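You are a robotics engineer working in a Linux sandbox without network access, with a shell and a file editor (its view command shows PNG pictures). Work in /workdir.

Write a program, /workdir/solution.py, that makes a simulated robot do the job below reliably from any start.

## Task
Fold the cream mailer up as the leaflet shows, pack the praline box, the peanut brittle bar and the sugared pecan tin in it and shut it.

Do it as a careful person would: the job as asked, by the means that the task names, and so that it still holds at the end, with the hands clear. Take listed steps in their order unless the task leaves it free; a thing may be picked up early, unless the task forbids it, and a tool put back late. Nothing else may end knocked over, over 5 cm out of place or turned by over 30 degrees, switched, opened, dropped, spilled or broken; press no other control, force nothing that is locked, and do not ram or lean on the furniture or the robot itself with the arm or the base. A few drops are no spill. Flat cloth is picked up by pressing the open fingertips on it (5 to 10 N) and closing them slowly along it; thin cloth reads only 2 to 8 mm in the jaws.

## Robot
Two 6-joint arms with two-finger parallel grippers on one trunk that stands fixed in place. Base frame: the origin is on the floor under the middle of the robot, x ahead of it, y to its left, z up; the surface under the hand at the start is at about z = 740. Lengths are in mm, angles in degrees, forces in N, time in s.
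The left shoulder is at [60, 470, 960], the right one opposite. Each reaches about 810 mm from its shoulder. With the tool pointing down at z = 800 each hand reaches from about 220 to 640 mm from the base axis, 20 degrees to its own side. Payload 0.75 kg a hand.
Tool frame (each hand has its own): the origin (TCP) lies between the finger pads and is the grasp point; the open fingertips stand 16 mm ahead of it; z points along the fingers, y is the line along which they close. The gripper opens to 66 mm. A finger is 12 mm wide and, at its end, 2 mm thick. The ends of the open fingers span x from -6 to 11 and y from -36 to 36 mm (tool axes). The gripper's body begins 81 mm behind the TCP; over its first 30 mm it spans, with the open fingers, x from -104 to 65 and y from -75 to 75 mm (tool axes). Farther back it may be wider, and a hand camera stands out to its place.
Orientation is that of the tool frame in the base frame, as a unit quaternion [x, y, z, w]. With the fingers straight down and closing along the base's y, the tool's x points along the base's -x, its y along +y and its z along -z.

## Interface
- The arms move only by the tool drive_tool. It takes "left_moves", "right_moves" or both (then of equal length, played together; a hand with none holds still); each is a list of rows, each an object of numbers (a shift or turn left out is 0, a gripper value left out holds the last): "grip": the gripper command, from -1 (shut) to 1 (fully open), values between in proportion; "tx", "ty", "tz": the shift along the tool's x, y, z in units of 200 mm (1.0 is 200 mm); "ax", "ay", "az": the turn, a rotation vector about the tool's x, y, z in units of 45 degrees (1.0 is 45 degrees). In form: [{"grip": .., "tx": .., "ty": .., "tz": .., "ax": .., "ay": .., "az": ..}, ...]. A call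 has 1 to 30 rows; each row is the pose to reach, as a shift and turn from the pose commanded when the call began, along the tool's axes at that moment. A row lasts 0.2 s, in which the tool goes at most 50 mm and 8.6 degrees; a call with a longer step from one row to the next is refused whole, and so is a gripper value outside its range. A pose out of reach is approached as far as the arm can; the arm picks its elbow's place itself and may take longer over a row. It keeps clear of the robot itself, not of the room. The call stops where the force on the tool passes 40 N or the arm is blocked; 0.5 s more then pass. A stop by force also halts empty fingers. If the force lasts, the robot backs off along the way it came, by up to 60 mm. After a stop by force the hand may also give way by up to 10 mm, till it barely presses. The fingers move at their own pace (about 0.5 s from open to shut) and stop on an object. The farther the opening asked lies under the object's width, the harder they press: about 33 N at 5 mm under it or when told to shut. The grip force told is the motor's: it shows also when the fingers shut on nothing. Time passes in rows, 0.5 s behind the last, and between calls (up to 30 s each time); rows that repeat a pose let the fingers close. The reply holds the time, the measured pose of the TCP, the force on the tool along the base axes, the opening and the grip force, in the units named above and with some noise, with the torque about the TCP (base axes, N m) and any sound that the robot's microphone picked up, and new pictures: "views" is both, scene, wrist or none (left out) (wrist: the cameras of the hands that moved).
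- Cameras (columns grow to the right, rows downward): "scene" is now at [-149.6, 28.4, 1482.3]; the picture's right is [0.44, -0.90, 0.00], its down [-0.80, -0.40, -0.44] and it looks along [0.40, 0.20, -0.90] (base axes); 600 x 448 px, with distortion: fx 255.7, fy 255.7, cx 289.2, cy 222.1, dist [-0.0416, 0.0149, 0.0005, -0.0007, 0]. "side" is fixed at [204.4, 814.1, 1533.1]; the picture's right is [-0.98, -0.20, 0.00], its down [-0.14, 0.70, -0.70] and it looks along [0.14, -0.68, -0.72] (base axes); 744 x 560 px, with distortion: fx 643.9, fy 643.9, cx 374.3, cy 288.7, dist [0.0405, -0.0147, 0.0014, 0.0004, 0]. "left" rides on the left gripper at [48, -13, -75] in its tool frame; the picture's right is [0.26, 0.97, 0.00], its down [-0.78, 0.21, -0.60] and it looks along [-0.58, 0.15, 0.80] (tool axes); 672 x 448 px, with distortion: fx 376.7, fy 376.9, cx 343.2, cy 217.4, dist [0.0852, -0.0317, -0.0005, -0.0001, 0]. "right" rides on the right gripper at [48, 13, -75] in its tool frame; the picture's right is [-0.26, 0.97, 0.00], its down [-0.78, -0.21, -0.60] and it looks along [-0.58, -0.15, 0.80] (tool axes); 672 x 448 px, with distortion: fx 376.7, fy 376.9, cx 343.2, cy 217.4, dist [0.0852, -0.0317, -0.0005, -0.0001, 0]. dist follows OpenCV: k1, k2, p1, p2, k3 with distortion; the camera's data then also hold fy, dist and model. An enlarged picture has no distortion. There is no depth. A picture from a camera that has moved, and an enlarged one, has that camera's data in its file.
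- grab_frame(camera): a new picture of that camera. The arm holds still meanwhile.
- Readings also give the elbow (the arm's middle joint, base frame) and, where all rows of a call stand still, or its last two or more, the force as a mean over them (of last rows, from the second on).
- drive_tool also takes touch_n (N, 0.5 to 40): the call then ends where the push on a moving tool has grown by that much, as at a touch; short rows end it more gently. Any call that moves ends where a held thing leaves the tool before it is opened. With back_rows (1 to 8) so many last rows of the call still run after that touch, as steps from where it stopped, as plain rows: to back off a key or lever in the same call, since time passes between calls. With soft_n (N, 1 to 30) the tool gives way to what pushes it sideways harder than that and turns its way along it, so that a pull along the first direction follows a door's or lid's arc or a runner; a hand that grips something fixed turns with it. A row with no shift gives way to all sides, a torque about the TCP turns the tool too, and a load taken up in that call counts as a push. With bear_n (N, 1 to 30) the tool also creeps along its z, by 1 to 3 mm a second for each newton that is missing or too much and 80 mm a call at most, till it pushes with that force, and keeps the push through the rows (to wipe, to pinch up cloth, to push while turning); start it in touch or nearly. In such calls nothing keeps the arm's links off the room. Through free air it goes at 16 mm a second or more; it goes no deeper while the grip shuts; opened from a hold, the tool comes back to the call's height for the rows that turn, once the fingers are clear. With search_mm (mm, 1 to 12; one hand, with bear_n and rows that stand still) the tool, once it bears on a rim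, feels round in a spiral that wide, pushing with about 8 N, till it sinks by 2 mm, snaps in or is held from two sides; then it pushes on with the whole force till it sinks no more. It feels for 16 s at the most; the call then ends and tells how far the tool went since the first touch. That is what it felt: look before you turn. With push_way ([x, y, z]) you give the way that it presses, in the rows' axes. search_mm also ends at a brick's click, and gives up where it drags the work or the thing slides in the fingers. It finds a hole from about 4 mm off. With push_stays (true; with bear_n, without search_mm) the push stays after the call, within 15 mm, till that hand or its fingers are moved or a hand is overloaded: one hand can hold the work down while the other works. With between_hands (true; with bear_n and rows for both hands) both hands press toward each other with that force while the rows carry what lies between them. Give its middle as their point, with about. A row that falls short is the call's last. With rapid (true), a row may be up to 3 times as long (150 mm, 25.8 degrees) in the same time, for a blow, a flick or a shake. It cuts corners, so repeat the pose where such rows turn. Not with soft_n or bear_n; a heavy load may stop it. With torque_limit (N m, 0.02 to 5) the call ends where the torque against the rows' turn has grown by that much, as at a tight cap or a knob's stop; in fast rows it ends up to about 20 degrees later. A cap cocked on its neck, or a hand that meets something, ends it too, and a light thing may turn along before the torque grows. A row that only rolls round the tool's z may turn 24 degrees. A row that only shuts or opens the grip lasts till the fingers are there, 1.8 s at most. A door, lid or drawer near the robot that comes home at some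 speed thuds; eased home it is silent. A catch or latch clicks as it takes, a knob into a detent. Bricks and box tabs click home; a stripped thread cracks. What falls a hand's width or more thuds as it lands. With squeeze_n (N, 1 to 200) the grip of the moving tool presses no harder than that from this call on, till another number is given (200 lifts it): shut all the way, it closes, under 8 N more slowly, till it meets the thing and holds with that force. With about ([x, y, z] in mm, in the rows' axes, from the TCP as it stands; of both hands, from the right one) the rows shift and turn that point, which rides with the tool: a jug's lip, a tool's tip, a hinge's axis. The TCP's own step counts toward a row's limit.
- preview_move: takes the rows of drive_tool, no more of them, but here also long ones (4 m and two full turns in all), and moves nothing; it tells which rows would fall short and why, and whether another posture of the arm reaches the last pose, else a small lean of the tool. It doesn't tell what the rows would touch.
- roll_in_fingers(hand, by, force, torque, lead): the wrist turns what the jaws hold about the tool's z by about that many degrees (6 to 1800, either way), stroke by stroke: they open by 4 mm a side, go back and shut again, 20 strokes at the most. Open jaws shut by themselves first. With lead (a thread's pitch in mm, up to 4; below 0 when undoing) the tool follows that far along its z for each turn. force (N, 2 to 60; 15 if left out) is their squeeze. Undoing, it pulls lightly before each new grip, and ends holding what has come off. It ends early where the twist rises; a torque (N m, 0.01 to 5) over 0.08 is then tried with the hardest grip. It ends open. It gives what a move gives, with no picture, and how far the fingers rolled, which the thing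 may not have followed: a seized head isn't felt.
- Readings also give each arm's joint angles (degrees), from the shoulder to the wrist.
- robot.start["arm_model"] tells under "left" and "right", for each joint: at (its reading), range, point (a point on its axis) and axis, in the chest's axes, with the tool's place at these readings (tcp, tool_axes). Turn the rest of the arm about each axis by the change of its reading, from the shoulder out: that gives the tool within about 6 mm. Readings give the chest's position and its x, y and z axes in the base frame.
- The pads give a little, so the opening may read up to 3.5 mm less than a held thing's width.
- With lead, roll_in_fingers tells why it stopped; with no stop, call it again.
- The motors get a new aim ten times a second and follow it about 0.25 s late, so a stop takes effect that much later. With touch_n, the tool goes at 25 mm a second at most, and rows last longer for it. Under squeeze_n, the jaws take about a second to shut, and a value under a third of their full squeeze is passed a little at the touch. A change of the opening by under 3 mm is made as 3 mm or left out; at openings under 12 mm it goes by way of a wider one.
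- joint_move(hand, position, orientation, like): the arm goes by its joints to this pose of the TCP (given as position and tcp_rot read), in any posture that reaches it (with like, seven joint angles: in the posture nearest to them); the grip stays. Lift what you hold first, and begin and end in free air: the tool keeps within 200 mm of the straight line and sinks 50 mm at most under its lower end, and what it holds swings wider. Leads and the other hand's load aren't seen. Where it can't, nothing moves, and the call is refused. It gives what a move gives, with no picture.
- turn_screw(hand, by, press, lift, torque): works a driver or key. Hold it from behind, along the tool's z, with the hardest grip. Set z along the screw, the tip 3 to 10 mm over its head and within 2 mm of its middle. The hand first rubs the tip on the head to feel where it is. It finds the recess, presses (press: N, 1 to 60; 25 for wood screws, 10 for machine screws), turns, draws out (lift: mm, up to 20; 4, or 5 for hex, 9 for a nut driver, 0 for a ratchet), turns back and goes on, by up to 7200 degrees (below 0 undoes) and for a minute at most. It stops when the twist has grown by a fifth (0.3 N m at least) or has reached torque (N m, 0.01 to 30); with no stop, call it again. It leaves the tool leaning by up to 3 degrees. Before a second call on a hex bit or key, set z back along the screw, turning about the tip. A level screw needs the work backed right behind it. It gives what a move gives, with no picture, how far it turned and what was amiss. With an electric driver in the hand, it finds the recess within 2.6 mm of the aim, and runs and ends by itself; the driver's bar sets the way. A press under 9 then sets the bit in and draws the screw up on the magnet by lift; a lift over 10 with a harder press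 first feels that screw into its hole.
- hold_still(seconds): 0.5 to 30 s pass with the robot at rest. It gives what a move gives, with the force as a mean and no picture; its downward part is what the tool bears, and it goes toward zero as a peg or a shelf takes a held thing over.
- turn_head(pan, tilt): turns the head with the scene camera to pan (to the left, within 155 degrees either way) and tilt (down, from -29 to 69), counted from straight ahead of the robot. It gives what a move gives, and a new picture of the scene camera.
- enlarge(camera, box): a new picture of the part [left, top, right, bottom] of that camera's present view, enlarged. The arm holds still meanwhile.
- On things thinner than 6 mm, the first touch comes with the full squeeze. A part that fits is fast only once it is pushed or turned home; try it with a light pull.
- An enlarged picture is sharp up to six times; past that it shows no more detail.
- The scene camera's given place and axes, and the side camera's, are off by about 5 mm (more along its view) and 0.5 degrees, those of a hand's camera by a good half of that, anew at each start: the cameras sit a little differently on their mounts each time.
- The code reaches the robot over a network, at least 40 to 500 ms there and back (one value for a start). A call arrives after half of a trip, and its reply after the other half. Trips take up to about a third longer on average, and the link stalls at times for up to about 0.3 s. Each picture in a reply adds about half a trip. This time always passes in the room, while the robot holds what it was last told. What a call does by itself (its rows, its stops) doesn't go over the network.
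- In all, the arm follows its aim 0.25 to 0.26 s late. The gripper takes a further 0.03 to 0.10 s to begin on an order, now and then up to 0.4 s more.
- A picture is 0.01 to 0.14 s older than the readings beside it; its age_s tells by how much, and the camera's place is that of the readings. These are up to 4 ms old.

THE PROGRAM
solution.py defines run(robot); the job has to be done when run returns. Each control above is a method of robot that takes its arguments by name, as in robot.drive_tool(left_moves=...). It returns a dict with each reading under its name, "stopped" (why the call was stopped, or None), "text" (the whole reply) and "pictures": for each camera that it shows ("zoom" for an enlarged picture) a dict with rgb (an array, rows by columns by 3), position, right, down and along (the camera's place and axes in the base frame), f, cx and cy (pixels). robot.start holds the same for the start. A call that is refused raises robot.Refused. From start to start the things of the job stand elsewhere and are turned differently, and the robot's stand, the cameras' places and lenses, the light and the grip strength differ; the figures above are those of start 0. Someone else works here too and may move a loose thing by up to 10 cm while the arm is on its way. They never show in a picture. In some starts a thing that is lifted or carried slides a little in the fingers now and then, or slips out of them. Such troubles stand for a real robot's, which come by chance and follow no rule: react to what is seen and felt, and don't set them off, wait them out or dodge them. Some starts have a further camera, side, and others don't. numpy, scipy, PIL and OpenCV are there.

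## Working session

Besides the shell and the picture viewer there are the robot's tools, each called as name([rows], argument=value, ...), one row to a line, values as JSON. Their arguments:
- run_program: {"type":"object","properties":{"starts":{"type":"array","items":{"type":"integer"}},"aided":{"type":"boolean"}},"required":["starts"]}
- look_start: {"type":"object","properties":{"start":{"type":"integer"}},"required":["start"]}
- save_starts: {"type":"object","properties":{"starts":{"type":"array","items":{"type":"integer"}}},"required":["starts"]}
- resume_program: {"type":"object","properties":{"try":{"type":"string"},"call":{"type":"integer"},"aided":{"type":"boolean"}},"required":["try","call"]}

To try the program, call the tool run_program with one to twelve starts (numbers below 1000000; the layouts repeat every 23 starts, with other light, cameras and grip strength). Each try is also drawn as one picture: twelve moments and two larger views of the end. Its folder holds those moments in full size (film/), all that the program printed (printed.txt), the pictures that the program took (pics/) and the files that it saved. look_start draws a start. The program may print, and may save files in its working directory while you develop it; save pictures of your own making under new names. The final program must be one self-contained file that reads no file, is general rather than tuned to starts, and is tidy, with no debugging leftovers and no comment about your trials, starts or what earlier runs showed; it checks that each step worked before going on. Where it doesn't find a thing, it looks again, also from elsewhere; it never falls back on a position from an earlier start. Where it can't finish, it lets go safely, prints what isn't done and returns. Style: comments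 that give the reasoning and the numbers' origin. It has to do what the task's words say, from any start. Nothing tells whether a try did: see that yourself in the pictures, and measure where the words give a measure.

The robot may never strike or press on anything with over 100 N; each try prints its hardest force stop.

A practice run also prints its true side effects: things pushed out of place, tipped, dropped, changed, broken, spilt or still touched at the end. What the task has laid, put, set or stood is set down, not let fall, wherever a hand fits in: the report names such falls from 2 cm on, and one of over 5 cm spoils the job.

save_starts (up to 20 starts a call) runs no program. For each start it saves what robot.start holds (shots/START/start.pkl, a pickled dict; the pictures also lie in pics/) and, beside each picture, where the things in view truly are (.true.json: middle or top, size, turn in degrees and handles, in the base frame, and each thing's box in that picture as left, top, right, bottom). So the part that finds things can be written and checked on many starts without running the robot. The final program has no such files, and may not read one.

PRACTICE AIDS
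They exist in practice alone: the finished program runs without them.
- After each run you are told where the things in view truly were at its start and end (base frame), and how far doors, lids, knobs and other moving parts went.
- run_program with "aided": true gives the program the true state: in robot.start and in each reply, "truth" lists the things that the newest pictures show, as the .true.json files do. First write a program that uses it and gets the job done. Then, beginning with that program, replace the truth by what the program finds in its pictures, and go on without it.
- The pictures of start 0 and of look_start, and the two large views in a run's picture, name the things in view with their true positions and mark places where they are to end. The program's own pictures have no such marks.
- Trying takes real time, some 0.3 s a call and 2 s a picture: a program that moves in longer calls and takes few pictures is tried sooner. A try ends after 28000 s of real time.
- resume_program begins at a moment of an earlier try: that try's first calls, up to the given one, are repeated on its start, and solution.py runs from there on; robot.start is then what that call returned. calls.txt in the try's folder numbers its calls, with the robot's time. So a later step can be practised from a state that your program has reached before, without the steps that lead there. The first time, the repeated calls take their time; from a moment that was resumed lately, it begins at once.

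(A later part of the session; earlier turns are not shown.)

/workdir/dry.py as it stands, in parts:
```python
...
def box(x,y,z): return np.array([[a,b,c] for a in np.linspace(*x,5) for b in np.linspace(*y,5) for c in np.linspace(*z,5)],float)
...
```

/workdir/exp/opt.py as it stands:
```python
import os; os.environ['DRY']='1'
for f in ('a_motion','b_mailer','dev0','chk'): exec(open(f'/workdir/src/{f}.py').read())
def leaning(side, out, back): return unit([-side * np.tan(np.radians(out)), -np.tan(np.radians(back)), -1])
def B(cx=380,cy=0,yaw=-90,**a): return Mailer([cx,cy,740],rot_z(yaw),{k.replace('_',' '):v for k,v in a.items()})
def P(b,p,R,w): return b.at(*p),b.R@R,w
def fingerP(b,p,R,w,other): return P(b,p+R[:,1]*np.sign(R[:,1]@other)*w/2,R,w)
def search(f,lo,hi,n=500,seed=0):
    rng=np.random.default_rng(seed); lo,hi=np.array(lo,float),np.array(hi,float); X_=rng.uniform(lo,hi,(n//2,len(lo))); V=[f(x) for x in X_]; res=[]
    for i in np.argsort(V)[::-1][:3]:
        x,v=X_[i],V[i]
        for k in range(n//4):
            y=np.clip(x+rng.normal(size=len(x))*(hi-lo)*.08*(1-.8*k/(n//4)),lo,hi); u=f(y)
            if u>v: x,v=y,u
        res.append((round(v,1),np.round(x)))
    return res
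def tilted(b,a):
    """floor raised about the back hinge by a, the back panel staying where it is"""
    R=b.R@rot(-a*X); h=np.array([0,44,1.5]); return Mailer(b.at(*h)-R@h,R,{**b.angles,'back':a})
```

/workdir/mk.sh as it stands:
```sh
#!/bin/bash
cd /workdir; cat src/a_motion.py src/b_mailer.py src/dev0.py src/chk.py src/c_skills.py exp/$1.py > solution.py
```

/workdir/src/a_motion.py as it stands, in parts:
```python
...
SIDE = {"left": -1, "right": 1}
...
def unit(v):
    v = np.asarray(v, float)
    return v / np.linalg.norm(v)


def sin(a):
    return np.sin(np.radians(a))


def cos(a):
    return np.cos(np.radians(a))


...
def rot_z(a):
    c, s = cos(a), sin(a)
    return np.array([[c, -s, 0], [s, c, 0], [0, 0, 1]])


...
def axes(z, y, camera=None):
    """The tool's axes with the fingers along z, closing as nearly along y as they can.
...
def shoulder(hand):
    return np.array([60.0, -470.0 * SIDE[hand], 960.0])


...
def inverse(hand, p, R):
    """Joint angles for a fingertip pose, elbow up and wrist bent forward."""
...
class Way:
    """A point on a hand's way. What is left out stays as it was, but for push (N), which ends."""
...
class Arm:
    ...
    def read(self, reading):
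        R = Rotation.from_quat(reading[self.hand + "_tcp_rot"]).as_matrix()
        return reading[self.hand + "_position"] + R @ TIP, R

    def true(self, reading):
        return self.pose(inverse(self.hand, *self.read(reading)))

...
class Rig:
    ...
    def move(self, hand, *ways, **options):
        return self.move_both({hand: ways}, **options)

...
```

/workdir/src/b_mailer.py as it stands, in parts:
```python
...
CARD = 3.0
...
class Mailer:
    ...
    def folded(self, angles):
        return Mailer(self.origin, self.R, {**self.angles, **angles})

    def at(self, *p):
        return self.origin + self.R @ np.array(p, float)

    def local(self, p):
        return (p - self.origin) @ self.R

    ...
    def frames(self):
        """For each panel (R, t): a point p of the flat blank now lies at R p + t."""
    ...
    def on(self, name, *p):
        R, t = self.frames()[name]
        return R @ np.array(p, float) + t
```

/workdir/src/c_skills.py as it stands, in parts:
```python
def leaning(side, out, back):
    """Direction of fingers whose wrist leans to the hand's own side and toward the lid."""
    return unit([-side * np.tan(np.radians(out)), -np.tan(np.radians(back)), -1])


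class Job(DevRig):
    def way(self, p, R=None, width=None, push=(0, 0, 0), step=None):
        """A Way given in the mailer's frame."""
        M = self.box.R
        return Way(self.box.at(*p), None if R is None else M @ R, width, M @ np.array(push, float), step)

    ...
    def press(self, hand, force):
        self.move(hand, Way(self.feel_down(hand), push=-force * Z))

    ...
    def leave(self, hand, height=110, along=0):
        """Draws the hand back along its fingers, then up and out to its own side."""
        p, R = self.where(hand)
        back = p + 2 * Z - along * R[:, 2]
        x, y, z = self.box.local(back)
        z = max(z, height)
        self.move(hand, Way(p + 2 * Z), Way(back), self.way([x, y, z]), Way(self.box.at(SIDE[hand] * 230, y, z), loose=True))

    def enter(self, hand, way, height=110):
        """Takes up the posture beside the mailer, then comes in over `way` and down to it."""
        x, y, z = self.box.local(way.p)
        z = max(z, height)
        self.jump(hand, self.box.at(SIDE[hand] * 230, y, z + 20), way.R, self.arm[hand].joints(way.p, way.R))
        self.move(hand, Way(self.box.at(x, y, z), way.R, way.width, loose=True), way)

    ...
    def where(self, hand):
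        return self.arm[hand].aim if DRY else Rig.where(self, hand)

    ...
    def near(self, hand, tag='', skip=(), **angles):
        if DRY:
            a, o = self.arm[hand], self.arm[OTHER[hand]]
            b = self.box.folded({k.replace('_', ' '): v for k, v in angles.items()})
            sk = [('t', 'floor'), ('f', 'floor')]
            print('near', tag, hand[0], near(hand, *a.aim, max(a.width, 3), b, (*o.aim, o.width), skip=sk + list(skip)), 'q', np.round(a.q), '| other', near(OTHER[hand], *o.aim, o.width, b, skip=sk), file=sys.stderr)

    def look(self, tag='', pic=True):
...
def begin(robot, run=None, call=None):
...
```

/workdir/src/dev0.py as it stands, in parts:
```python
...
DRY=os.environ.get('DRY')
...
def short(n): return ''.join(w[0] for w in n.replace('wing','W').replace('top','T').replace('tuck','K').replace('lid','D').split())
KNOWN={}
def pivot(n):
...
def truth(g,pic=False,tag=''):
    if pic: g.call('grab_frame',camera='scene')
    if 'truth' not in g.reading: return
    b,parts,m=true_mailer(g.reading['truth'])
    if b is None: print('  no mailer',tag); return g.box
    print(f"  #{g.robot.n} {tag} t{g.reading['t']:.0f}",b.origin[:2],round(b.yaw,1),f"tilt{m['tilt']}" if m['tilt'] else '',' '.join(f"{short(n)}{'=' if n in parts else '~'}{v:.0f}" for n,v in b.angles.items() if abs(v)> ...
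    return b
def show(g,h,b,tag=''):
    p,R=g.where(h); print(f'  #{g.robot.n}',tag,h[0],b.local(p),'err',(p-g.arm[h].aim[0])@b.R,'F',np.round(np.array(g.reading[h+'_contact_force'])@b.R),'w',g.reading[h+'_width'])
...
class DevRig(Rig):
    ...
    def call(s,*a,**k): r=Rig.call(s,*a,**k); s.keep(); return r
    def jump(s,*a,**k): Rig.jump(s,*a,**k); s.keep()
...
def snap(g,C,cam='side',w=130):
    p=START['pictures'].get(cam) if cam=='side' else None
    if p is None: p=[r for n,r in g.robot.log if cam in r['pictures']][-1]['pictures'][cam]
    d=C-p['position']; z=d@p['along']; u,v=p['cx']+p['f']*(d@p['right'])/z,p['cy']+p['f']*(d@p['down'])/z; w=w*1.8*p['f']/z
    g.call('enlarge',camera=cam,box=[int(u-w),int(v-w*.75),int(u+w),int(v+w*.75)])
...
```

```bash
cd /workdir && cat > src/d_shut.py <<'E'


ITEMS = {"praline box": (95, 50), "peanut brittle bar": (100, 40), "sugared pecan tin": (53, 53)}


def hold_top(self, hand, force=26):
    s = SIDE[hand]
    self.enter(hand, self.way([s * 90, -15, 74], axes(leaning(s, 30, 0), Y, -s * X), 44), 100)
    self.press(hand, force)
    self.look('top held', False); show(self, hand, self.box); self.near(hand, 'top', [('t', hand + ' top'), ('t', hand + ' outer'), ('t', hand + ' inner')], back=90)


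def lean_back(self, hand, angle=60):
    s = SIDE[hand]
    R = self.box.R @ axes(leaning(s, 30, -25), Y, -s * X)
    tip = lambda a, off=0: Way(self.box.folded({'back': a}).on('tuck', s * 10, 232, CARD + 4 + off), R, 0, step=14)
    self.enter(hand, tip(90, 10), 200)
    self.move(hand, *[tip(a) for a in (80, 70, angle)], Way(), Way())
    self.look('leant', False); self.near(hand, 'leant', back=angle)
    self.move(hand, tip(80, 10))
    self.look('left', False)


def pack(self, hand, name, layer):
    s = SIDE[hand]
    self.call('grab_frame', camera='scene')
    t = [t for t in (START_TRUTH if DRY else self.reading['truth']) if t['name'] == name][0]
    c, (length, width) = np.r_[t['centre'][:2], 744.5], ITEMS[name]
    away = unit((c - shoulder(hand)) * [1, 1, 0])
    along = rot_z(t['yaw']) @ X if length > width else away
    along = along * np.sign(along @ away)
    lean = np.interp(np.linalg.norm((c - shoulder(hand))[:2]), (540, 620), (10, 20))
    R = axes(sin(lean) * along - cos(lean) * Z, np.cross(Z, along), along)
    c = c + 5.5 * sin(lean) * Z
    self.jump(hand, c + 90 * Z, R)
    self.move(hand, Way(c + 25 * Z, width=66), Way(c, step=10))
    self.move(hand, Way(width=0), Way(), Way(), squeeze_n=5)
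    print('gripped', self.reading[hand + '_width'], self.reading[hand + '_grasp_force'])
    self.move(hand, Way(c + 110 * Z))
    R = axes(leaning(s, lean, 0), Y, -s * X)
    y, z = (12, 7, 7)[layer], c[2] - 740 + CARD + 16 * layer
    self.jump(hand, self.box.at(s * 200, -10, 130), self.box.R @ R)
    self.move(hand, self.way([0, -10, 110]), self.way([0, y, 80]), self.way([0, y, z + 8], step=12))
    self.near(hand, 'packing')
    self.look('over', False); show(self, hand, self.box)
    self.move(hand, self.way([0, y, z - 2], step=3), Way())
    self.look('down'); show(self, hand, self.box)
    self.move(hand, Way(self.where(hand)[0], width=width + 4), Way(), Way(), squeeze_n=200)
    self.near(hand, 'open')
    self.move(hand, self.way([0, y, 80], step=12), self.way([0, 0, 100]), self.way([s * 230, 0, 130]))
    self.look('packed')
    if not DRY: print([(t['name'], self.box.local(np.array(t['centre'])), t['yaw'], t['tilt']) for t in self.reading['truth'] if t['name'] in ITEMS])


def crease_tuck(self, hand, angle=95):
    s = SIDE[hand]
    rest = self.box.angles['back']

    def grip(a, back, off=0, width=None):
        A, t = self.box.folded({'back': back, 'tuck': a}).frames()['tuck']
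        z = -s * sin(45) * X - cos(45) * Y
        return Way(A @ (np.array([s * 15, 208, CARD / 2]) - off * z) + t, A @ axes(z, Z, -s * X), width, step=14)

    self.enter(hand, grip(0, rest, 75, 50), 240)
    self.move(hand, grip(0, rest, 0), Way(width=0), Way(), Way())
    self.look('pinched', False); show(self, hand, self.box)
    for part in ((10, 20, 30), (45, 60), (75, 90, angle)):
        self.move(hand, *[grip(a, np.interp(a, (0, 30), (rest, 82))) for a in part])
        self.look(part[-1], False); show(self, hand, self.box); self.near(hand, part[-1], ['tuck'], back=82, tuck=part[-1])
    self.move(hand, *[grip(a, 82) for a in (80, 65, 52)], Way(width=30), Way(), grip(52, 82, 75))
    self.move(hand, Way(self.box.at(s * 230, 0, 200), loose=True))
    self.look('creased')


def fold_wing(self, hand):
    s, name = SIDE[hand], hand + ' wing'
    rest = self.box.angles['back']

    def tip(a, back=None, off=0, out=0, force=0):
        back = np.interp(a, (60, 110), (90, 86)) if back is None else back
        F = self.box.folded({'back': back, name: a}).frames()
        (A, t), L = F[name], F['lid'][0]
        R = L @ axes(-s * cos(15) * X - sin(15) * Y, Z, -Y)
        p = A @ [s * (122 + out), 154, -off - np.interp(a, (0, 25, 90, 180), (7, 2, 1.5, 0))] + t
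        width = 66 if a <= 90 else min(66, (p - F['lid'][1]) @ L[:, 2] + np.interp(a, (90, 130, 175), (22, 4, 0)))
        return Way(p - width / 2 * L[:, 2], R, width, force * (A[:, 2] - 0.6 * (a < 50) * s * A[:, 0] - 0.5 * (a < 130) * L[:, 1]), step=8)

    self.enter(hand, tip(0, rest, 12, 50), 120)
    self.move(hand, tip(0, rest, 12), tip(0, rest), tip(0))
    self.near(hand, 'wing start', back=90)
    for part in ((10, 20, 30), (45, 60, 75, 90), (105, 120, 135), (145, 155, 165, 172)):
        self.move(hand, *[tip(a, force=np.interp(a, (20, 40, 130, 150), (4, 2, 2.5, 0))) for a in part])
        self.look(part[-1], False); show(self, hand, self.box); self.near(hand, part[-1], [('t', name)], back=86, **{name: part[-1]})
    self.move(hand, Way(width=0), Way(), Way(), squeeze_n=12)
    self.call('hold_still', seconds=4)
    self.look('flat'); show(self, hand, self.box)
    self.move(hand, *[tip(a) for a in (160, 145, 130, 115, 100)], tip(90, off=30), squeeze_n=200)
    self.move(hand, Way(self.box.at(s * 230, 30, 130), loose=True))
    self.look('wing')


def close_lid(self, hand):
    s = SIDE[hand]
    rest = self.box.angles['back']
    R = self.box.R @ axes(leaning(s, 35, 0), Y, -s * X)

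    def tip(a, back=90, off=0, force=0):
        A, t = self.box.folded({'back': back, 'lid': a}).frames()['lid']
        p = A @ [-s * 20, 174, -off - np.interp(a, (0, 25), (9, 2))] + t
        return Way(p, R, 0, force * (A[:, 2] - 0.5 * (a < 40) * A[:, 1]), step=8)

    self.enter(hand, tip(0, rest, 12), 215)
    self.move(hand, tip(0, rest), tip(0))
    for part in ((8, 16, 24), (32, 40, 48), (56, 64)):
        self.move(hand, *[tip(a, force=np.interp(a, (16, 32), (5, 2))) for a in part])
        self.look(part[-1], False); show(self, hand, self.box); self.near(hand, part[-1], [('t', 'lid')], back=90, lid=part[-1])
    self.call('hold_still', seconds=3)
    self.move(hand, *[tip(a) for a in (52, 40, 30)], Way(tip(30).p + 40 * Z))
    self.look('lid bent')


def tuck_in(self, hand):
    s = SIDE[hand]

    def vee(lid, tuck, up=0, force=2, slack=0):
        b = self.box.folded({'back': 90, 'lid': lid, 'tuck': tuck})
        A, B = b.on('lid', 0, 167, -1), b.on('tuck', 0, 228, -1)
        y = unit(A - B)
        down = np.cross(y, self.box.R[:, 0])
        R = axes(cos(30) * down - sin(30) * s * self.box.R[:, 0], y, -s * self.box.R[:, 0])
        return Way((A + B) / 2 - (up + 2.7) * down, R, np.linalg.norm(A - B) - 1 + slack, force * down, step=6)

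    tuck = self.box.angles['tuck']
    self.move(hand, vee(40, tuck, 25, 0), vee(40, tuck, 5, 0))
    for part in (((44, tuck), (45, 65), (45, 80)), ((45, 90), (45, 100), (45, 114)), ((50, 114), (56, 114), (62, 114))):
        self.move(hand, *[vee(*a) for a in part], Way())
        self.look(part[-1], False); show(self, hand, self.box); self.near(hand, part[-1], [('t', 'lid'), ('t', 'tuck')], back=90, lid=part[-1][0], tuck=part[-1][1])
    snap(self, self.box.at(0, 0, 60), 'scene', w=100)


for f in (hold_top, lean_back, pack, crease_tuck, fold_wing, close_lid, tuck_in): setattr(Job, f.__name__, f)
import json
START_TRUTH = json.load(open('/workdir/shots/4/pics/000_scene.true.json'))['things']
E
sed -i 's#src/c_skills.py exp#src/c_skills.py src/d_shut.py exp#' mk.sh
cat > exp/e24.py <<'E'
def run(robot):
    g=begin(robot,52,441)
    g.look()
    g.hold_top('left')
    g.lean_back('right')
    if DRY: g.box=g.box.folded({'back':64})
    g.leave('right',150); g.leave('left',110)
    g.look()
    g.pack('left','praline box',0)
    g.pack('right','peanut brittle bar',1)
    g.pack('right','sugared pecan tin',2)
    if not DRY: return
    g.hold_top('left')
    g.crease_tuck('right'); g.box=g.box.folded({'back':82,'tuck':52})
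    g.fold_wing('right'); g.box=g.box.folded({'right wing':98})
    g.leave('left'); g.hold_top('right')
    g.fold_wing('left'); g.box=g.box.folded({'left wing':98})
    g.close_lid('left'); g.tuck_in('left')
E
./mk.sh e24; python3 dry.py
```

```text
near top l f-1/lW 4, t+1/f 5, t+1/lfe 3 q [ 41.  28. 105.  42.  36.  95.] | other 
near leant r t-1/K 4, t+1/K 0 q [ 44.  35.  73.   3.  37. 136.] | other t-1/lo -2, t-1/lT -2, t-1/li 1, t+1/f 5, t+1/lo -2, t+1/lT -2, t+1/li 1, t+1/lfe 3
near packing l rail/D 5 q [ 52.  52.  64.   7.  57. 136.] | other 
near open l rail/D 0, f-1/b 4, f-1/D 5, t-1/b 3, f+1/f 1 q [ 52.  53.  64.   7.  56. 135.] | other 
near packing r  q [ 53.  49.  67.   6.  57. 138.] | other 
near open r  q [ 53.  50.  67.   6.  56. 138.] | other 
near packing r  q [ 51.  42.  77.  15.  46. 129.] | other 
near open r  q [ 51.  44.  78.  15.  45. 129.] | other 
near top l f-1/lW 4, t+1/f 5, t+1/lfe 3 q [ 41.  28. 105.  42.  36.  95.] | other 
near 30 r  q [44. 25. 99. 60. 20. 71.] | other t-1/lo -2, t-1/lT -2, t-1/li 1, t+1/f 5, t+1/lo -2, t+1/lT -2, t+1/li 1, t+1/lfe 3
Traceback (most recent call last):
  File "/workdir/dry.py", line 37, in <module>
    with contextlib.redirect_stdout(io.StringIO()): f(F)
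                                                    ~^^^
  File "/workdir/solution.py", line 1020, in run
    g.crease_tuck('right'); g.box=g.box.folded({'back':82,'tuck':52})
    ~~~~~~~~~~~~~^^^^^^^^^
  File "/workdir/solution.py", line 931, in crease_tuck
    self.move(hand, *[grip(a, np.interp(a, (0, 30), (rest, 82))) for a in part])
    ~~~~~~~~~^^^^^^^^^^^^^^^^^^^^^^^^^^^^^^^^^^^^^^^^^^^^^^^^^^^^^^^^^^^^^^^^^^^
  File "/workdir/solution.py", line 261, in move
    return self.move_both({hand: ways}, **options)
           ~~~~~~~~~~~~~~^^^^^^^^^^^^^^^^^^^^^^^^^
  File "/workdir/solution.py", line 264, in move_both
    plans = {hand: self.arm[hand].plan(way, step) for hand, way in ways.items()}
                   ~~~~~~~~~~~~~~~~~~~^^^^^^^^^^^
  File "/workdir/solution.py", line 212, in plan
    raise Trouble(f"the {self.hand} arm does not reach {np.round(p + t * shift)}, joints {np.round(new)}")
<run_path>.Trouble: the right arm does not reach [424. -20. 899.], joints [  51.   24.  110. -180.   17.  -63.]
```

```bash
cd /workdir && cat > exp/o1.py <<'E'
exec(open('/workdir/exp/opt.py').read())
s=1;h='right'
for ang in (0,10,20,60,70,80):
  for cx in (360,400):
    b=B(cx); o=[]
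    for a,back in ((0,64),(30,82),(45,82),(60,82),(75,82),(95,82)):
        A,t=b.folded({'back':back,'tuck':a}).frames()['tuck']; z=-s*sin(ang)*X-cos(ang)*Y
        q=inverse(h,A@np.array([s*35,208,1.5])+t,A@axes(z,Z,-s*X if ang<45 else Y)); o.append(np.round(q[2:]).astype(int).tolist())
    print(ang,cx,o)
E
python3 exp/o1.py
```

```text
0 360 [[11, 19, 119, 137], [68, -20, 66, 154], [80, -40, 56, 172], [88, -63, 55, -166], [93, -83, 61, -147], [93, -101, 77, -130]]
0 400 [[11, 18, 120, 134], [58, -19, 69, 149], [73, -38, 56, 166], [83, -62, 53, -171], [88, -84, 58, -150], [89, -104, 73, -132]]
10 360 [[11, 26, 113, 138], [79, -15, 52, 150], [90, -40, 42, 172], [98, -71, 42, -159], [102, -95, 52, -137], [103, -113, 71, -122]]
10 400 [[11, 25, 113, 136], [70, -13, 54, 145], [83, -37, 41, 165], [92, -69, 39, -165], [98, -96, 48, -139], [99, -117, 67, -123]]
20 360 [[11, 33, 106, 138], [88, -6, 38, 142], [98, -40, 27, 171], [105, -86, 29, -147], [110, -112, 44, -124], [110, -127, 67, -113]]
20 400 [[11, 32, 107, 136], [80, -3, 41, 136], [92, -33, 26, 161], [100, -83, 26, -152], [105, -114, 40, -125], [106, -131, 63, -114]]
60 360 [[71, 71, 66, 99], [107, 102, 36, 29], [113, 124, 34, -4], [117, 144, 40, -34], [120, 157, 49, -58], [120, 164, 65, -81]]
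60 400 [[56, 68, 71, 106], [99, 94, 37, 36], [105, 115, 35, 4], [110, 136, 38, -28], [112, 150, 47, -53], [113, 158, 62, -77]]
70 360 [[79, 85, 65, 87], [107, 110, 48, 19], [111, 122, 48, -5], [114, 133, 51, -28], [116, 141, 57, -49], [116, 147, 67, -73]]
70 400 [[65, 81, 68, 94], [98, 104, 49, 25], [103, 115, 48, 1], [106, 126, 50, -22], [108, 135, 55, -44], [109, 142, 64, -69]]
80 360 [[84, 99, 67, 75], [106, 114, 60, 13], [108, 119, 61, -6], [110, 124, 62, -24], [111, 128, 65, -43], [111, 131, 69, -65]]
80 400 [[72, 95, 68, 82], [96, 109, 60, 19], [99, 114, 60, 0], [101, 119, 61, -19], [102, 123, 63, -37], [102, 127, 67, -60]]
```

```bash
cd /workdir && python3 - <<'E'
s=open('src/d_shut.py').read()
s=s.replace("z = -s * sin(45) * X - cos(45) * Y\n        return Way(A @ (np.array([s * 15, 208, CARD / 2]) - off * z) + t, A @ axes(z, Z, -s * X), width, step=14)","z = -s * sin(80) * X - cos(80) * Y\n        return Way(A @ (np.array([s * 42, 218, CARD / 2]) - off * z) + t, A @ axes(z, Z, Y), width, step=14)")
s=s.replace("grip(0, rest, 75, 50), 240)","grip(0, rest, 60, 50), 170)").replace("grip(52, 82, 75))","grip(52, 82, 60))").replace("self.box.at(s * 230, 0, 200), loose=True","self.box.at(s * 230, 40, 160), loose=True")
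open('src/d_shut.py','w').write(s)
E
./mk.sh e24; python3 dry.py 2>&1 | cut -d'|' -f1 | tail -32
```

```text
near 135 r t-1/D 4 q [  31.   38.  108.  109.   61. -148.] 
near 172 r f-1/D 3, f-1/rW 4, t-1/D 0 q [  31.   40.  104.  108.   60. -146.] 
near top r cam/K 3, t-1/f 5, t-1/rfe 3 q [ 43.  26. 109.  43.  31.  95.] 
near wing start l t-1/lW 0 q [  19.   43.   97.   92.   69. -139.] 
near 30 l  q [  21.   40.  103.   95.   68. -143.] 
near 90 l  q [  26.   40.  104.   99.   66. -141.] 
near 135 l t+1/D 4 q [  30.   41.  101.  100.   63. -138.] 
near 172 l f+1/D 3, f+1/lW 4, t+1/D 0 q [  31.   43.   97.  100.   62. -136.] 
near 24 l f+1/D -5, f+1/K -5, t+1/K -4 q [ 47.  37.  77.  34.  47. 114.] 
near 48 l f+1/D 2, f+1/K 3, t+1/K 4 q [ 49.  36.  83.  36.  42. 112.] 
near 64 l  q [ 50.  36.  86.  38.  39. 110.] 
near (45, 80) l  q [ 51.  31.  90.  27.  39. 118.] 
near (45, 114) l room 3 q [ 58.  28. 102. -10.  13. 146.] 
Traceback (most recent call last):
  File "/workdir/dry.py", line 37, in <module>
    with contextlib.redirect_stdout(io.StringIO()): f(F)
                                                    ~^^^
  File "/workdir/solution.py", line 1024, in run
    g.close_lid('left'); g.tuck_in('left')
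                         ~~~~~~~~~^^^^^^^^
  File "/workdir/solution.py", line 999, in tuck_in
    self.move(hand, *[vee(*a) for a in part], Way())
    ~~~~~~~~~^^^^^^^^^^^^^^^^^^^^^^^^^^^^^^^^^^^^^^^
  File "/workdir/solution.py", line 261, in move
    return self.move_both({hand: ways}, **options)
           ~~~~~~~~~~~~~~^^^^^^^^^^^^^^^^^^^^^^^^^
  File "/workdir/solution.py", line 264, in move_both
    plans = {hand: self.arm[hand].plan(way, step) for hand, way in ways.items()}
                   ~~~~~~~~~~~~~~~~~~~^^^^^^^^^^^
  File "/workdir/solution.py", line 212, in plan
    raise Trouble(f"the {self.hand} arm does not reach {np.round(p + t * shift)}, joints {np.round(new)}")
<run_path>.Trouble: the left arm does not reach [354.  -1. 834.], joints [ 61.  28. 106. -76.  10. 210.]
```

```bash
cd /workdir && python3 - <<'E'
s=open('src/d_shut.py').read()
s=s.replace("np.interp(a, (0, 25), (9, 2))","np.interp(a, (0, 24, 48), (14, 8, 1))")
s=s.replace("R = axes(cos(30) * down - sin(30) * s * self.box.R[:, 0], y","R = axes(cos(12) * down - sin(12) * s * self.box.R[:, 0], y").replace("(up + 2.7)","(up + 1.2)")
open('src/d_shut.py','w').write(s)
E
./mk.sh e24; python3 dry.py 2>&1 | cut -d'|' -f1 | tail -9
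```

```text
  File "/workdir/solution.py", line 261, in move
    return self.move_both({hand: ways}, **options)
           ~~~~~~~~~~~~~~^^^^^^^^^^^^^^^^^^^^^^^^^
  File "/workdir/solution.py", line 264, in move_both
    plans = {hand: self.arm[hand].plan(way, step) for hand, way in ways.items()}
                   ~~~~~~~~~~~~~~~~~~~^^^^^^^^^^^
  File "/workdir/solution.py", line 212, in plan
    raise Trouble(f"the {self.hand} arm does not reach {np.round(p + t * shift)}, joints {np.round(new)}")
<run_path>.Trouble: the left arm does not reach [353.  -1. 830.], joints [ 68.  33.  94. -53.  36. 190.]
```

```bash
cd /workdir && python3 - <<'E'
s=open('src/d_shut.py').read()
s=s.replace("R = self.box.R @ axes(leaning(s, 35, 0), Y, -s * X)","R = self.box.R @ axes(leaning(s, 35, 0), Y, s * X)")
s=s.replace("sin(12) * s * self.box.R[:, 0], y, -s * self.box.R[:, 0])","sin(12) * s * self.box.R[:, 0], y, s * self.box.R[:, 0])")
open('src/d_shut.py','w').write(s)
E
./mk.sh e24; python3 dry.py 2>&1 | cut -d'|' -f1 | tail -8
```

```text
near 172 l f+1/D 3, f+1/lW 4, t+1/D 0 q [  31.   43.   97.  100.   62. -136.] 
near 24 l f-1/D 1, f-1/K 1, t-1/K 3 q [ 47.  38.  74.  33.  48. -65.] 
near 48 l f-1/D 1, f-1/K 2, t-1/K 3 q [ 49.  36.  82.  35.  42. -67.] 
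near 64 l  q [ 50.  36.  85.  37.  39. -69.] 
near (45, 80) l  q [ 56.  38.  71.   4.  60. -39.] 
near (45, 114) l  q [ 64.  33.  86. -27.  41. -15.] 
near (62, 114) l  q [ 70.  35.  95. -66.  38.  23.] 
dry ok
```

resume_program(try="052_start4", call=441, aided=true)

```text
start 4: the program ran to its end; ended at 631 s after 77 calls; force stops 0; side effects: none; picture: runs/054_start4/film.png
truly, at the start (base frame, mm): cream mailer middle [353.0, -24.0, 741.0], turned -94.0 degrees; praline box middle [559.0, 249.0, 748.0], turned 8.0 degrees; cream mailer inside top [357.0, -25.0, 743.0], turned -94.0 degrees; peanut brittle bar middle [391.0, -324.0, 748.0], turned 33.0 degrees; sugared pecan tin middle [629.0, -235.0, 748.0], turned 49.0 degrees; cream mailer right outer wall middle [345.0, -149.0, 741.0], turned to -0.0 degrees (shut 90.0, open 0.0); cream mailer right wall top middle [343.0, -184.0, 741.0], turned to -0.0 degrees (shut 90.0, open 0.0); cream mailer right front ear middle [273.0, -128.0, 741.0], turned to -0.0 degrees (shut 90.0, open 0.0); cream mailer right inner wall middle [341.0, -218.0, 741.0], turned to -0.0 degrees (shut 90.0, open 0.0); cream mailer right back ear middle [420.0, -138.0, 741.0], turned to 0.0 degrees (shut 90.0, open 0.0); cream mailer left front ear middle [287.0, 89.0, 741.0], turned to -0.0 degrees (shut 90.0, open 0.0); cream mailer front wall middle [278.0, -20.0, 741.0], turned to -0.0 degrees (shut 90.0, open 0.0); cream mailer left outer wall middle [361.0, 100.0, 741.0], turned to -0.0 degrees (shut 90.0, open 0.0); cream mailer left wall top middle [363.0, 135.0, 741.0], turned to -0.0 degrees (shut 90.0, open 0.0); cream mailer back wall middle [429.0, -29.0, 741.0], turned to -0.0 degrees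 (shut 90.0, open 0.0); cream mailer left inner wall middle [366.0, 169.0, 741.0], turned to -0.0 degrees (shut 90.0, open 0.0)
truly, at the end (base frame, mm): cream mailer middle [374.0, -3.0, 741.0], turned -93.0 degrees; praline box middle [613.0, 326.0, 748.0], turned 7.0 degrees; cream mailer inside top [378.0, -3.0, 743.0], turned -93.0 degrees; peanut brittle bar middle [381.0, -2.0, 751.0], turned 87.0 degrees; sugared pecan tin middle [379.0, 0.0, 767.0], turned 114.0 degrees; cream mailer right wall top middle [369.0, -93.0, 804.0], turned to 94.6 degrees (shut 90.0, open 0.0); cream mailer left wall top middle [378.0, 87.0, 805.0], turned to 81.3 degrees (shut 90.0, open 0.0); cream mailer right lid wing middle [459.0, -112.0, 835.0], turned to 0.1 degrees (shut 90.0, open 0.0); cream mailer left lid wing middle [470.0, 97.0, 835.0], turned to 0.0 degrees (shut 90.0, open 0.0); cream mailer left outer wall middle [378.0, 91.0, 773.0], turned to 89.6 degrees (shut 90.0, open 0.0); cream mailer right back ear middle [409.0, -95.0, 777.0], turned to 89.2 degrees (shut 90.0, open 0.0); cream mailer left inner wall middle [378.0, 84.0, 775.0], turned to 97.9 degrees (shut 90.0, open 0.0); cream mailer right inner wall middle [369.0, -89.0, 773.0], turned to 84.7 degrees (shut 90.0, open 0.0); cream mailer left back ear middle [418.0, 85.0, 777.0], turned to 89.2 degrees (shut 90.0, open 0.0); cream mailer lid middle [465.0, -7.0, 836.0], turned to -1.6 degrees (shut 90.0, open 0.0); cream mailer front wall middle [329.0, 0.0, 773.0], turned to 89.4 degrees (shut 90.0, open 0.0)
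truly, parts that move: cream mailer right outer wall turns from 90 (shut) to 0 (open) degrees: -0 at the start, -0 to 89.6 on the way, 89.6 at the end; cream mailer right wall top turns from 90 (shut) to 0 (open) degrees: -0 at the start, -0 to 94.6 on the way, 94.6 at the end; cream mailer right front ear turns from 90 (shut) to 0 (open) degrees: -0 at the start, -0 to -0 on the way, -0 at the end; cream mailer right inner wall turns from 90 (shut) to 0 (open) degrees: -0 at the start, -0 to 84.7 on the way, 84.7 at the end; cream mailer right back ear turns from 90 (shut) to 0 (open) degrees: 0 at the start, 0 to 89.2 on the way, 89.2 at the end; cream mailer left front ear turns from 90 (shut) to 0 (open) degrees: -0 at the start, -0 to -0 on the way, -0 at the end; cream mailer front wall turns from 90 (shut) to 0 (open) degrees: -0 at the start, -0 to 89.4 on the way, 89.4 at the end; cream mailer left outer wall turns from 90 (shut) to 0 (open) degrees: -0 at the start, -0 to 90.4 on the way, 89.6 at the end
9
  #449  l [-90.3 -14.5  66.1] err [-1.5 -0.   0.2] F [-1. -2. 16.] w 43.7
  #454 leant t542 [373.3  -2.6] -92.9  f=89 b=64 D=-4 lo=90 lT=81 li=98 lfe~89 lbe=89 ro~90 rT~95 ri~85 rfe~89 rbe=89
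  #456 left t544 [373.5  -2.6] -92.8  f=89 b=64 D=-2 lo=90 lT=81 li=98 lfe~89 lbe=89 ro~90 rT=95 ri~85 rfe~89 rbe~89
  #461  t552 [373.4  -2.6] -92.8  f=89 b~64 D~-2 lo=90 lT=81 li=98 lfe~89 lbe=89 ro~89 rT=95 ri=85 rfe~89 rbe=89
gripped 0.0 9.8
  #472 over t575 [373.3  -2.6] -92.9  f=89 b=64 D=-2 lo=90 lT=81 li=98 lfe~89 lbe=89 ro~90 rT=95 ri=85 rfe~89 rbe=89
  #472  l [-0.9 12.5 17.2] err [-0.9  0.5  0.7] F [2. 1. 2.] w 0.0
  #475 down t577 [373.3  -2.5] -92.9 tilt1 f=89 b=64 D=-2 lo=90 lT=81 li=98 lfe~89 lbe=89 ro~90 rT=95 ri=85 rfe~89 rbe=89
  #475  l [-1.7 11.9  5.9] err [-1.7 -0.1 -0.6] F [-1. -1.  2.] w 0.0
  #480 packed t584 [373.5  -2.6] -92.8  f~89 b~64 D=-2 lo=90 lT=81 li=98 lfe~89 lbe=89 ro~90 rT=95 ri=85 rfe~89 rbe=89
[('praline box', array([-340.,  223.,    8.]), 7.0, 0), ('peanut brittle bar', array([320.1,  33.3,   8. ]), 33.0, 0), ('sugared pecan tin', array([219.5, 266.7,   8. ]), 49.0, 0)]
gripped 39.6 6.2
  #491 over t600 [373.6  -2.6] -92.9  f=89 b=64 D=-2 lo=90 lT=81 li=98 lfe~89 lbe=89 ro~89 rT=95 ri=85 rfe~89 rbe=89
  #491  r [-0.   7.5 32.5] err [-0.   0.5  0.1] F [-1. -0.  1.] w 39.6
  #494 down t601 [373.6  -2.6] -92.9  f=89 b=64 D=-2 lo=90 lT=81 li=98 lfe~89 lbe=89 ro~89 rT=95 ri=85 rfe~89 rbe=89
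  #494  r [ 1.1  7.  22. ] err [ 1.1  0.1 -0.5] F [-2.  1.  1.] w 39.6
  #499 packed t608 [373.5  -2.6] -92.8  f=89 b~64 D=-2 lo=90 lT=81 li=98 lfe~89 lbe=89 ro~89 rT=95 ri=85 rfe~89 rbe=89
[('praline box', array([-340. ,  222.9,    8. ]), 7.0, 0), ('peanut brittle bar', array([-0.9,  7.4, 11. ]), 87.0, 0), ('sugared pecan tin', array([219.5, 266.7,   8. ]), 49.0, 0)]
gripped 51.1 5.4
  #510 over t623 [373.6  -2.6] -92.9  f=89 b=64 D=-2 lo=90 lT=81 li=98 lfe~89 lbe=89 ro~89 rT=95 ri=85 rfe~89 rbe=89
  #510  r [ 1.1  6.3 48.5] err [ 1.1 -0.7 -0.8] F [-1.  0.  2.] w 51.1
  #513 down t625 [373.6  -2.6] -92.9  f=89 b=64 D=-2 lo=90 lT=81 li=98 lfe~89 lbe=89 ro~89 rT=95 ri=85 rfe~89 rbe=89
  #513  r [ 1.2  6.5 38.9] err [ 1.2 -0.4 -0.5] F [-1.  0.  3.] w 51.1
  #518 packed t631 [373.5  -2.6] -92.8  f=89 b~64 D=-2 lo=90 lT=81 li=98 lfe~89 lbe=89 ro~89 rT=95 ri=85 rfe~89 rbe=89
[('praline box', array([-340. ,  222.9,    8. ]), 7.0, 0), ('peanut brittle bar', array([-0.9,  7.4, 11. ]), 87.0, 0), ('sugared pecan tin', array([-2.8,  5.3, 27. ]), 114.0, 0)]
```

```bash
cd /workdir && cat > exp/e24.py <<'E'
def run(robot):
    g=begin(robot,54,518)
    g.look()
    g.hold_top('left')
    g.crease_tuck('right')
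    if DRY: g.box=g.box.folded({'back':82,'tuck':52})
    g.fold_wing('right')
    if DRY: g.box=g.box.folded({'right wing':98})
    g.leave('left'); g.hold_top('right')
    g.fold_wing('left')
    if DRY: g.box=g.box.folded({'left wing':98})
    g.close_lid('left'); g.tuck_in('left')
E
python3 - <<'E'
s=open('/workdir/src/dev0.py').read()
s=s.replace("for n,v in b.angles.items() if abs(v)>1.5))","for n,v in b.angles.items() if abs(v)>1.5 and abs(v-LAST.get(n,0))>.8 or short(n) in 'fbDK')); LAST.update({n:v for n,v in b.angles.items() if abs(v-LAST.get(n,0))>.8})").replace("KNOWN={}","KNOWN={}; LAST={}")
open('/workdir/src/dev0.py','w').write(s)
E
./mk.sh e24; python3 dry.py 2>&1 | tail -1
```

```text
dry ok
```

resume_program(try="054_start4", call=518, aided=true)

```text
start 4: the program ran to its end; ended at 761 s after 101 calls; force stops 0; side effects: gift box flap is still touched; gift box right side is still touched; gift box right roll is still touched; picture: runs/055_start4/film.png
truly, at the start (base frame, mm): cream mailer middle [353.0, -24.0, 741.0], turned -94.0 degrees; praline box middle [559.0, 249.0, 748.0], turned 8.0 degrees; cream mailer inside top [357.0, -25.0, 743.0], turned -94.0 degrees; peanut brittle bar middle [391.0, -324.0, 748.0], turned 33.0 degrees; sugared pecan tin middle [629.0, -235.0, 748.0], turned 49.0 degrees; cream mailer right outer wall middle [345.0, -149.0, 741.0], turned to -0.0 degrees (shut 90.0, open 0.0); cream mailer right wall top middle [343.0, -184.0, 741.0], turned to -0.0 degrees (shut 90.0, open 0.0); cream mailer right front ear middle [273.0, -128.0, 741.0], turned to -0.0 degrees (shut 90.0, open 0.0); cream mailer right inner wall middle [341.0, -218.0, 741.0], turned to -0.0 degrees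 (shut 90.0, open 0.0); cream mailer right back ear middle [420.0, -138.0, 741.0], turned to 0.0 degrees (shut 90.0, open 0.0); cream mailer left front ear middle [287.0, 89.0, 741.0], turned to -0.0 degrees (shut 90.0, open 0.0); cream mailer front wall middle [278.0, -20.0, 741.0], turned to -0.0 degrees (shut 90.0, open 0.0); cream mailer left outer wall middle [361.0, 100.0, 741.0], turned to -0.0 degrees (shut 90.0, open 0.0); cream mailer left wall top middle [363.0, 135.0, 741.0], turned to -0.0 degrees (shut 90.0, open 0.0); cream mailer back wall middle [429.0, -29.0, 741.0], turned to -0.0 degrees (shut 90.0, open 0.0); cream mailer left inner wall middle [366.0, 169.0, 741.0], turned to -0.0 degrees (shut 90.0, open 0.0)
truly, at the end (base frame, mm): cream mailer middle [345.0, 5.0, 741.0], turned -72.0 degrees; praline box middle [613.0, 326.0, 748.0], turned 7.0 degrees; peanut brittle bar middle [349.0, 8.0, 751.0], turned 110.0 degrees; sugared pecan tin middle [611.0, -252.0, 748.0], turned 53.0 degrees; cream mailer tuck flap middle [303.0, -9.0, 816.0], turned to 91.7 degrees (shut 90.0, open 0.0); cream mailer right wall top middle [373.0, -80.0, 805.0], turned to 89.5 degrees (shut 90.0, open 0.0); cream mailer right lid wing middle [366.0, -69.0, 803.0], turned to 101.6 degrees (shut 90.0, open 0.0); cream mailer right outer wall middle [374.0, -84.0, 773.0], turned to 89.8 degrees (shut 90.0, open 0.0); cream mailer lid middle [350.0, 7.0, 823.0], turned to 63.7 degrees (shut 90.0, open 0.0); cream mailer right inner wall middle [372.0, -77.0, 774.0], turned to 89.8 degrees (shut 90.0, open 0.0); cream mailer front wall middle [303.0, -9.0, 773.0], turned to 89.5 degrees (shut 90.0, open 0.0); cream mailer right back ear middle [397.0, -73.0,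 771.0], turned to 89.4 degrees (shut 90.0, open 0.0); cream mailer left wall top middle [316.0, 91.0, 804.0], turned to 91.7 degrees (shut 90.0, open 0.0); cream mailer back wall middle [386.0, 19.0, 773.0], turned to 90.2 degrees (shut 90.0, open 0.0); cream mailer left inner wall middle [317.0, 87.0, 774.0], turned to 87.6 degrees (shut 90.0, open 0.0); cream mailer left lid wing middle [319.0, 107.0, 826.0], turned to -8.5 degrees (shut 90.0, open 0.0)
truly, parts that move: cream mailer right outer wall turns from 90 (shut) to 0 (open) degrees: -0 at the start, -0 to 89.8 on the way, 89.8 at the end; cream mailer right wall top turns from 90 (shut) to 0 (open) degrees: -0 at the start, -0 to 94.6 on the way, 89.5 at the end; cream mailer right front ear turns from 90 (shut) to 0 (open) degrees: -0 at the start, -0 to -0 on the way, -0 at the end; cream mailer right inner wall turns from 90 (shut) to 0 (open) degrees: -0 at the start, -0 to 89.9 on the way, 89.8 at the end; cream mailer right back ear turns from 90 (shut) to 0 (open) degrees: 0 at the start, 0 to 90 on the way, 89.4 at the end; cream mailer left front ear turns from 90 (shut) to 0 (open) degrees: -0 at the start, -0 to -0 on the way, -0 at the end; cream mailer front wall turns from 90 (shut) to 0 (open) degrees: -0 at the start, -0 to 89.5 on the way, 89.5 at the end; cream mailer left outer wall turns from 90 (shut) to 0 (open) degrees: -0 at the start, -0 to 90.4 on the way, 89.6 at the end
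  r [118.5  60.1 108.5] err [ 0.1 -1.1 -2.6] F [-1.  7. -4.] w 65.9
  #551 90 t672 [376.   -3.6] -91.7  f~90 b~90 D=0 K~42 rW=85
  #551  r [ 85.2  37.5 110. ] err [ 0.1 -1.4 -1.3] F [ 5. -5.  3.] w 65.9
  #553 135 t674 [376.9  -3.7] -91.1 tilt1 f~90 b~89 D=-3 K=42 rW=134
  #553  r [ 58.1  41.5 112.1] err [2.6 2.5 0. ] F [ 4. -4.  3.] w 35.1
  #555 172 t675 [377.9  -4.2] -90.7  f~90 b~88 D=-5 K=42 lo=90 rW=172
  #555  r [ 42.8  49.9 111.3] err [ 0.  -1.8  0. ] F [ 6. -6.  3.] w 8.5
  #559 flat t681 [378.2  -3.9] -90.4  f~90 b~88 D=-5 K=42
  #559  r [ 43.1  49.2 111.4] err [-0.5 -0.4  0.1] F [ 3. -2.  3.] w 7.0
  #564 wing t687 [378.2  -3.8] -90.4  f=90 b=89 D=-1 K=42 rW=102
  #573 top held t701 [378.2  -3.9] -90.4  f=90 b=89 D=-1 K=42
  #573  r [ 89.2 -16.1  66.3] err [ 1.4 -0.1  0.1] F [-0. -0. 16.] w 44.0
  #580 30 t712 [376.8  -3.3] -89.6 tilt1 f=90 b~91 D=3 K~42 lW=17
  #580  l [-119.4   60.2  109.2] err [-1.  -1.  -1.9] F [-1.  6. -4.] w 65.9
  #582 90 t714 [358.9   2.3] -79.1 tilt1 f=90 b~91 D=4 K=42 lW=12
  #582  l [-85.5  39.7 110.6] err [-0.4  0.6 -0.7] F [-3. -4.  3.] w 65.9
  #584 135 t716 [357.6   2.9] -78.4  f=90 b=91 D=2 K=42 lW=6
  #584  l [-56.7  37.8 112.4] err [-1.2  2.2  1.1] F [-4. -4.  3.] w 34.8
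  #586 172 t718 [366.4   0.2] -83.7 tilt1 f~90 b=91 D=1 K=42 lW=17 ro~90
  #586  l [-47.5  50.7 111.6] err [-4.7  3.3  0.1] F [-7. -6.  4.] w 9.2
  #590 flat t724 [367.6  -0.2] -84.3 tilt1 f~90 b=91 D=2 K=42 lW=19
  #590  l [-35.9  66.5 111.7] err [-3.   4.7  0.3] F [-6. -2.  3.] w 0.0
  #595 wing t730 [342.    4.9] -70.0  f=90 b=91 D=2 K=42 lW=7
  #602 24 t741 [340.2   5. ] -68.9 tilt1 f=90 b=91 D=14 K=42
  #602  l [ 17.1  29.8 126.2] err [-2.9  4.3 -3.4] F [ 5.  5. -0.] w 0.0
  #604 48 t743 [339.7   4.9] -68.5 tilt1 f=90 b=91 D=35 K=42 lW=6
  #604  l [ 18.9   6.9 113.7] err [-1.1 10.8  2.4] F [-1.  4.  5.] w 0.0
  #606 64 t744 [339.1   5. ] -68.3 tilt1 f=90 b=91 D=54 K=42 lT=89 li=90 lW=-4
  #606  l [19.8 -5.7 99.8] err [-0.2  9.1  3.5] F [1. 3. 5.] w 0.0
  #610 lid bent t751 [338.4   5.1] -67.9  f=90 b=91 D=30 K=42 li=90
  #614 (45, 80) t756 [338.4   5.1] -67.9  f=90 b=91 D=47 K=67
  #614  l [  0.4 -27.4 109.8] err [ 0.4 -5.7  1.3] F [ 8. -0.  1.] w 50.3
  #616 (45, 114) t758 [343.1   5.4] -70.7  f=90 b=90 D=51 K=90
  #616  l [  0.8 -23.9 101.1] err [ 0.8 -9.6 -0.2] F [-4. -1.  3.] w 37.7
  #618 (62, 114) t760 [344.6   5.1] -71.4  f=90 b=90 D=64 K=92 lT=92 li=88 lW=-8
  #618  l [  1.3 -29.9  83.9] err [ 1.3 -7.5  1.2] F [-8. -0.  4.] w 37.7
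```

```bash
cd /workdir; cat runs/055*/printed.txt | head -70
```

```text
  #519  t632 [373.5  -2.6] -92.8  f=89 b~64 D=-2 K~-0 lo=90 lT=81 li=98 lfe~89 lbe=89 ro~89 rT=95 ri=85 rfe~89 rbe=89
  #526 top held t639 [373.8  -2.9] -92.9  f=89 b=64 D=-2 K=-0
  #526  l [-90.  -15.5  66.4] err [-1.4 -0.3  0.3] F [-2. -2. 16.] w 44.4
  #531 pinched t647 [373.6  -3. ] -92.9  f=89 b=64 D=-1 K=-0
  #531  r [ 41.7 123.5 157.1] err [-0.3 -0.1  0.9] F [ 5. -5.  2.] w 1.9
  #533 30 t649 [373.8  -3.1] -92.8  f=89 b=76 D=9 K=25
  #533  r [ 41.4  55.9 172.9] err [-0.6 -1.3  0.8] F [-2.  4. -2.] w 1.9
  #535 60 t652 [375.   -3.1] -92.3 tilt1 f=89 b=88 D=0 K=63 lo=90 rT=90
  #535  r [ 40.4  24.6 162.9] err [-1.6 -3.1  1.7] F [ 3. -0.  4.] w 1.9
  #537 95 t653 [375.2  -3. ] -92.2 tilt1 f=89 b~87 D=-6 K=96
  #537  r [ 40.8  32.3 148.8] err [-1.2 -5.4 -0.3] F [ 6. -5.  5.] w 1.9
  #542 creased t660 [376.8  -3.8] -91.3  f=90 b=89 D=-1 K=42
  #549 30 t669 [376.3  -3.6] -91.6  f=90 b~91 D~3 K~42 ri=90 rW=20
  #549  r [118.5  60.1 108.5] err [ 0.1 -1.1 -2.6] F [-1.  7. -4.] w 65.9
  #551 90 t672 [376.   -3.6] -91.7  f~90 b~90 D=0 K~42 rW=85
  #551  r [ 85.2  37.5 110. ] err [ 0.1 -1.4 -1.3] F [ 5. -5.  3.] w 65.9
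  #553 135 t674 [376.9  -3.7] -91.1 tilt1 f~90 b~89 D=-3 K=42 rW=134
  #553  r [ 58.1  41.5 112.1] err [2.6 2.5 0. ] F [ 4. -4.  3.] w 35.1
  #555 172 t675 [377.9  -4.2] -90.7  f~90 b~88 D=-5 K=42 lo=90 rW=172
  #555  r [ 42.8  49.9 111.3] err [ 0.  -1.8  0. ] F [ 6. -6.  3.] w 8.5
  #559 flat t681 [378.2  -3.9] -90.4  f~90 b~88 D=-5 K=42
  #559  r [ 43.1  49.2 111.4] err [-0.5 -0.4  0.1] F [ 3. -2.  3.] w 7.0
  #564 wing t687 [378.2  -3.8] -90.4  f=90 b=89 D=-1 K=42 rW=102
  #573 top held t701 [378.2  -3.9] -90.4  f=90 b=89 D=-1 K=42
  #573  r [ 89.2 -16.1  66.3] err [ 1.4 -0.1  0.1] F [-0. -0. 16.] w 44.0
  #580 30 t712 [376.8  -3.3] -89.6 tilt1 f=90 b~91 D=3 K~42 lW=17
  #580  l [-119.4   60.2  109.2] err [-1.  -1.  -1.9] F [-1.  6. -4.] w 65.9
  #582 90 t714 [358.9   2.3] -79.1 tilt1 f=90 b~91 D=4 K=42 lW=12
  #582  l [-85.5  39.7 110.6] err [-0.4  0.6 -0.7] F [-3. -4.  3.] w 65.9
  #584 135 t716 [357.6   2.9] -78.4  f=90 b=91 D=2 K=42 lW=6
  #584  l [-56.7  37.8 112.4] err [-1.2  2.2  1.1] F [-4. -4.  3.] w 34.8
  #586 172 t718 [366.4   0.2] -83.7 tilt1 f~90 b=91 D=1 K=42 lW=17 ro~90
  #586  l [-47.5  50.7 111.6] err [-4.7  3.3  0.1] F [-7. -6.  4.] w 9.2
  #590 flat t724 [367.6  -0.2] -84.3 tilt1 f~90 b=91 D=2 K=42 lW=19
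  #590  l [-35.9  66.5 111.7] err [-3.   4.7  0.3] F [-6. -2.  3.] w 0.0
  #595 wing t730 [342.    4.9] -70.0  f=90 b=91 D=2 K=42 lW=7
  #602 24 t741 [340.2   5. ] -68.9 tilt1 f=90 b=91 D=14 K=42
  #602  l [ 17.1  29.8 126.2] err [-2.9  4.3 -3.4] F [ 5.  5. -0.] w 0.0
  #604 48 t743 [339.7   4.9] -68.5 tilt1 f=90 b=91 D=35 K=42 lW=6
  #604  l [ 18.9   6.9 113.7] err [-1.1 10.8  2.4] F [-1.  4.  5.] w 0.0
  #606 64 t744 [339.1   5. ] -68.3 tilt1 f=90 b=91 D=54 K=42 lT=89 li=90 lW=-4
  #606  l [19.8 -5.7 99.8] err [-0.2  9.1  3.5] F [1. 3. 5.] w 0.0
  #610 lid bent t751 [338.4   5.1] -67.9  f=90 b=91 D=30 K=42 li=90
  #614 (45, 80) t756 [338.4   5.1] -67.9  f=90 b=91 D=47 K=67
  #614  l [  0.4 -27.4 109.8] err [ 0.4 -5.7  1.3] F [ 8. -0.  1.] w 50.3
  #616 (45, 114) t758 [343.1   5.4] -70.7  f=90 b=90 D=51 K=90
  #616  l [  0.8 -23.9 101.1] err [ 0.8 -9.6 -0.2] F [-4. -1.  3.] w 37.7
  #618 (62, 114) t760 [344.6   5.1] -71.4  f=90 b=90 D=64 K=92 lT=92 li=88 lW=-8
  #618  l [  1.3 -29.9  83.9] err [ 1.3 -7.5  1.2] F [-8. -0.  4.] w 37.7
```

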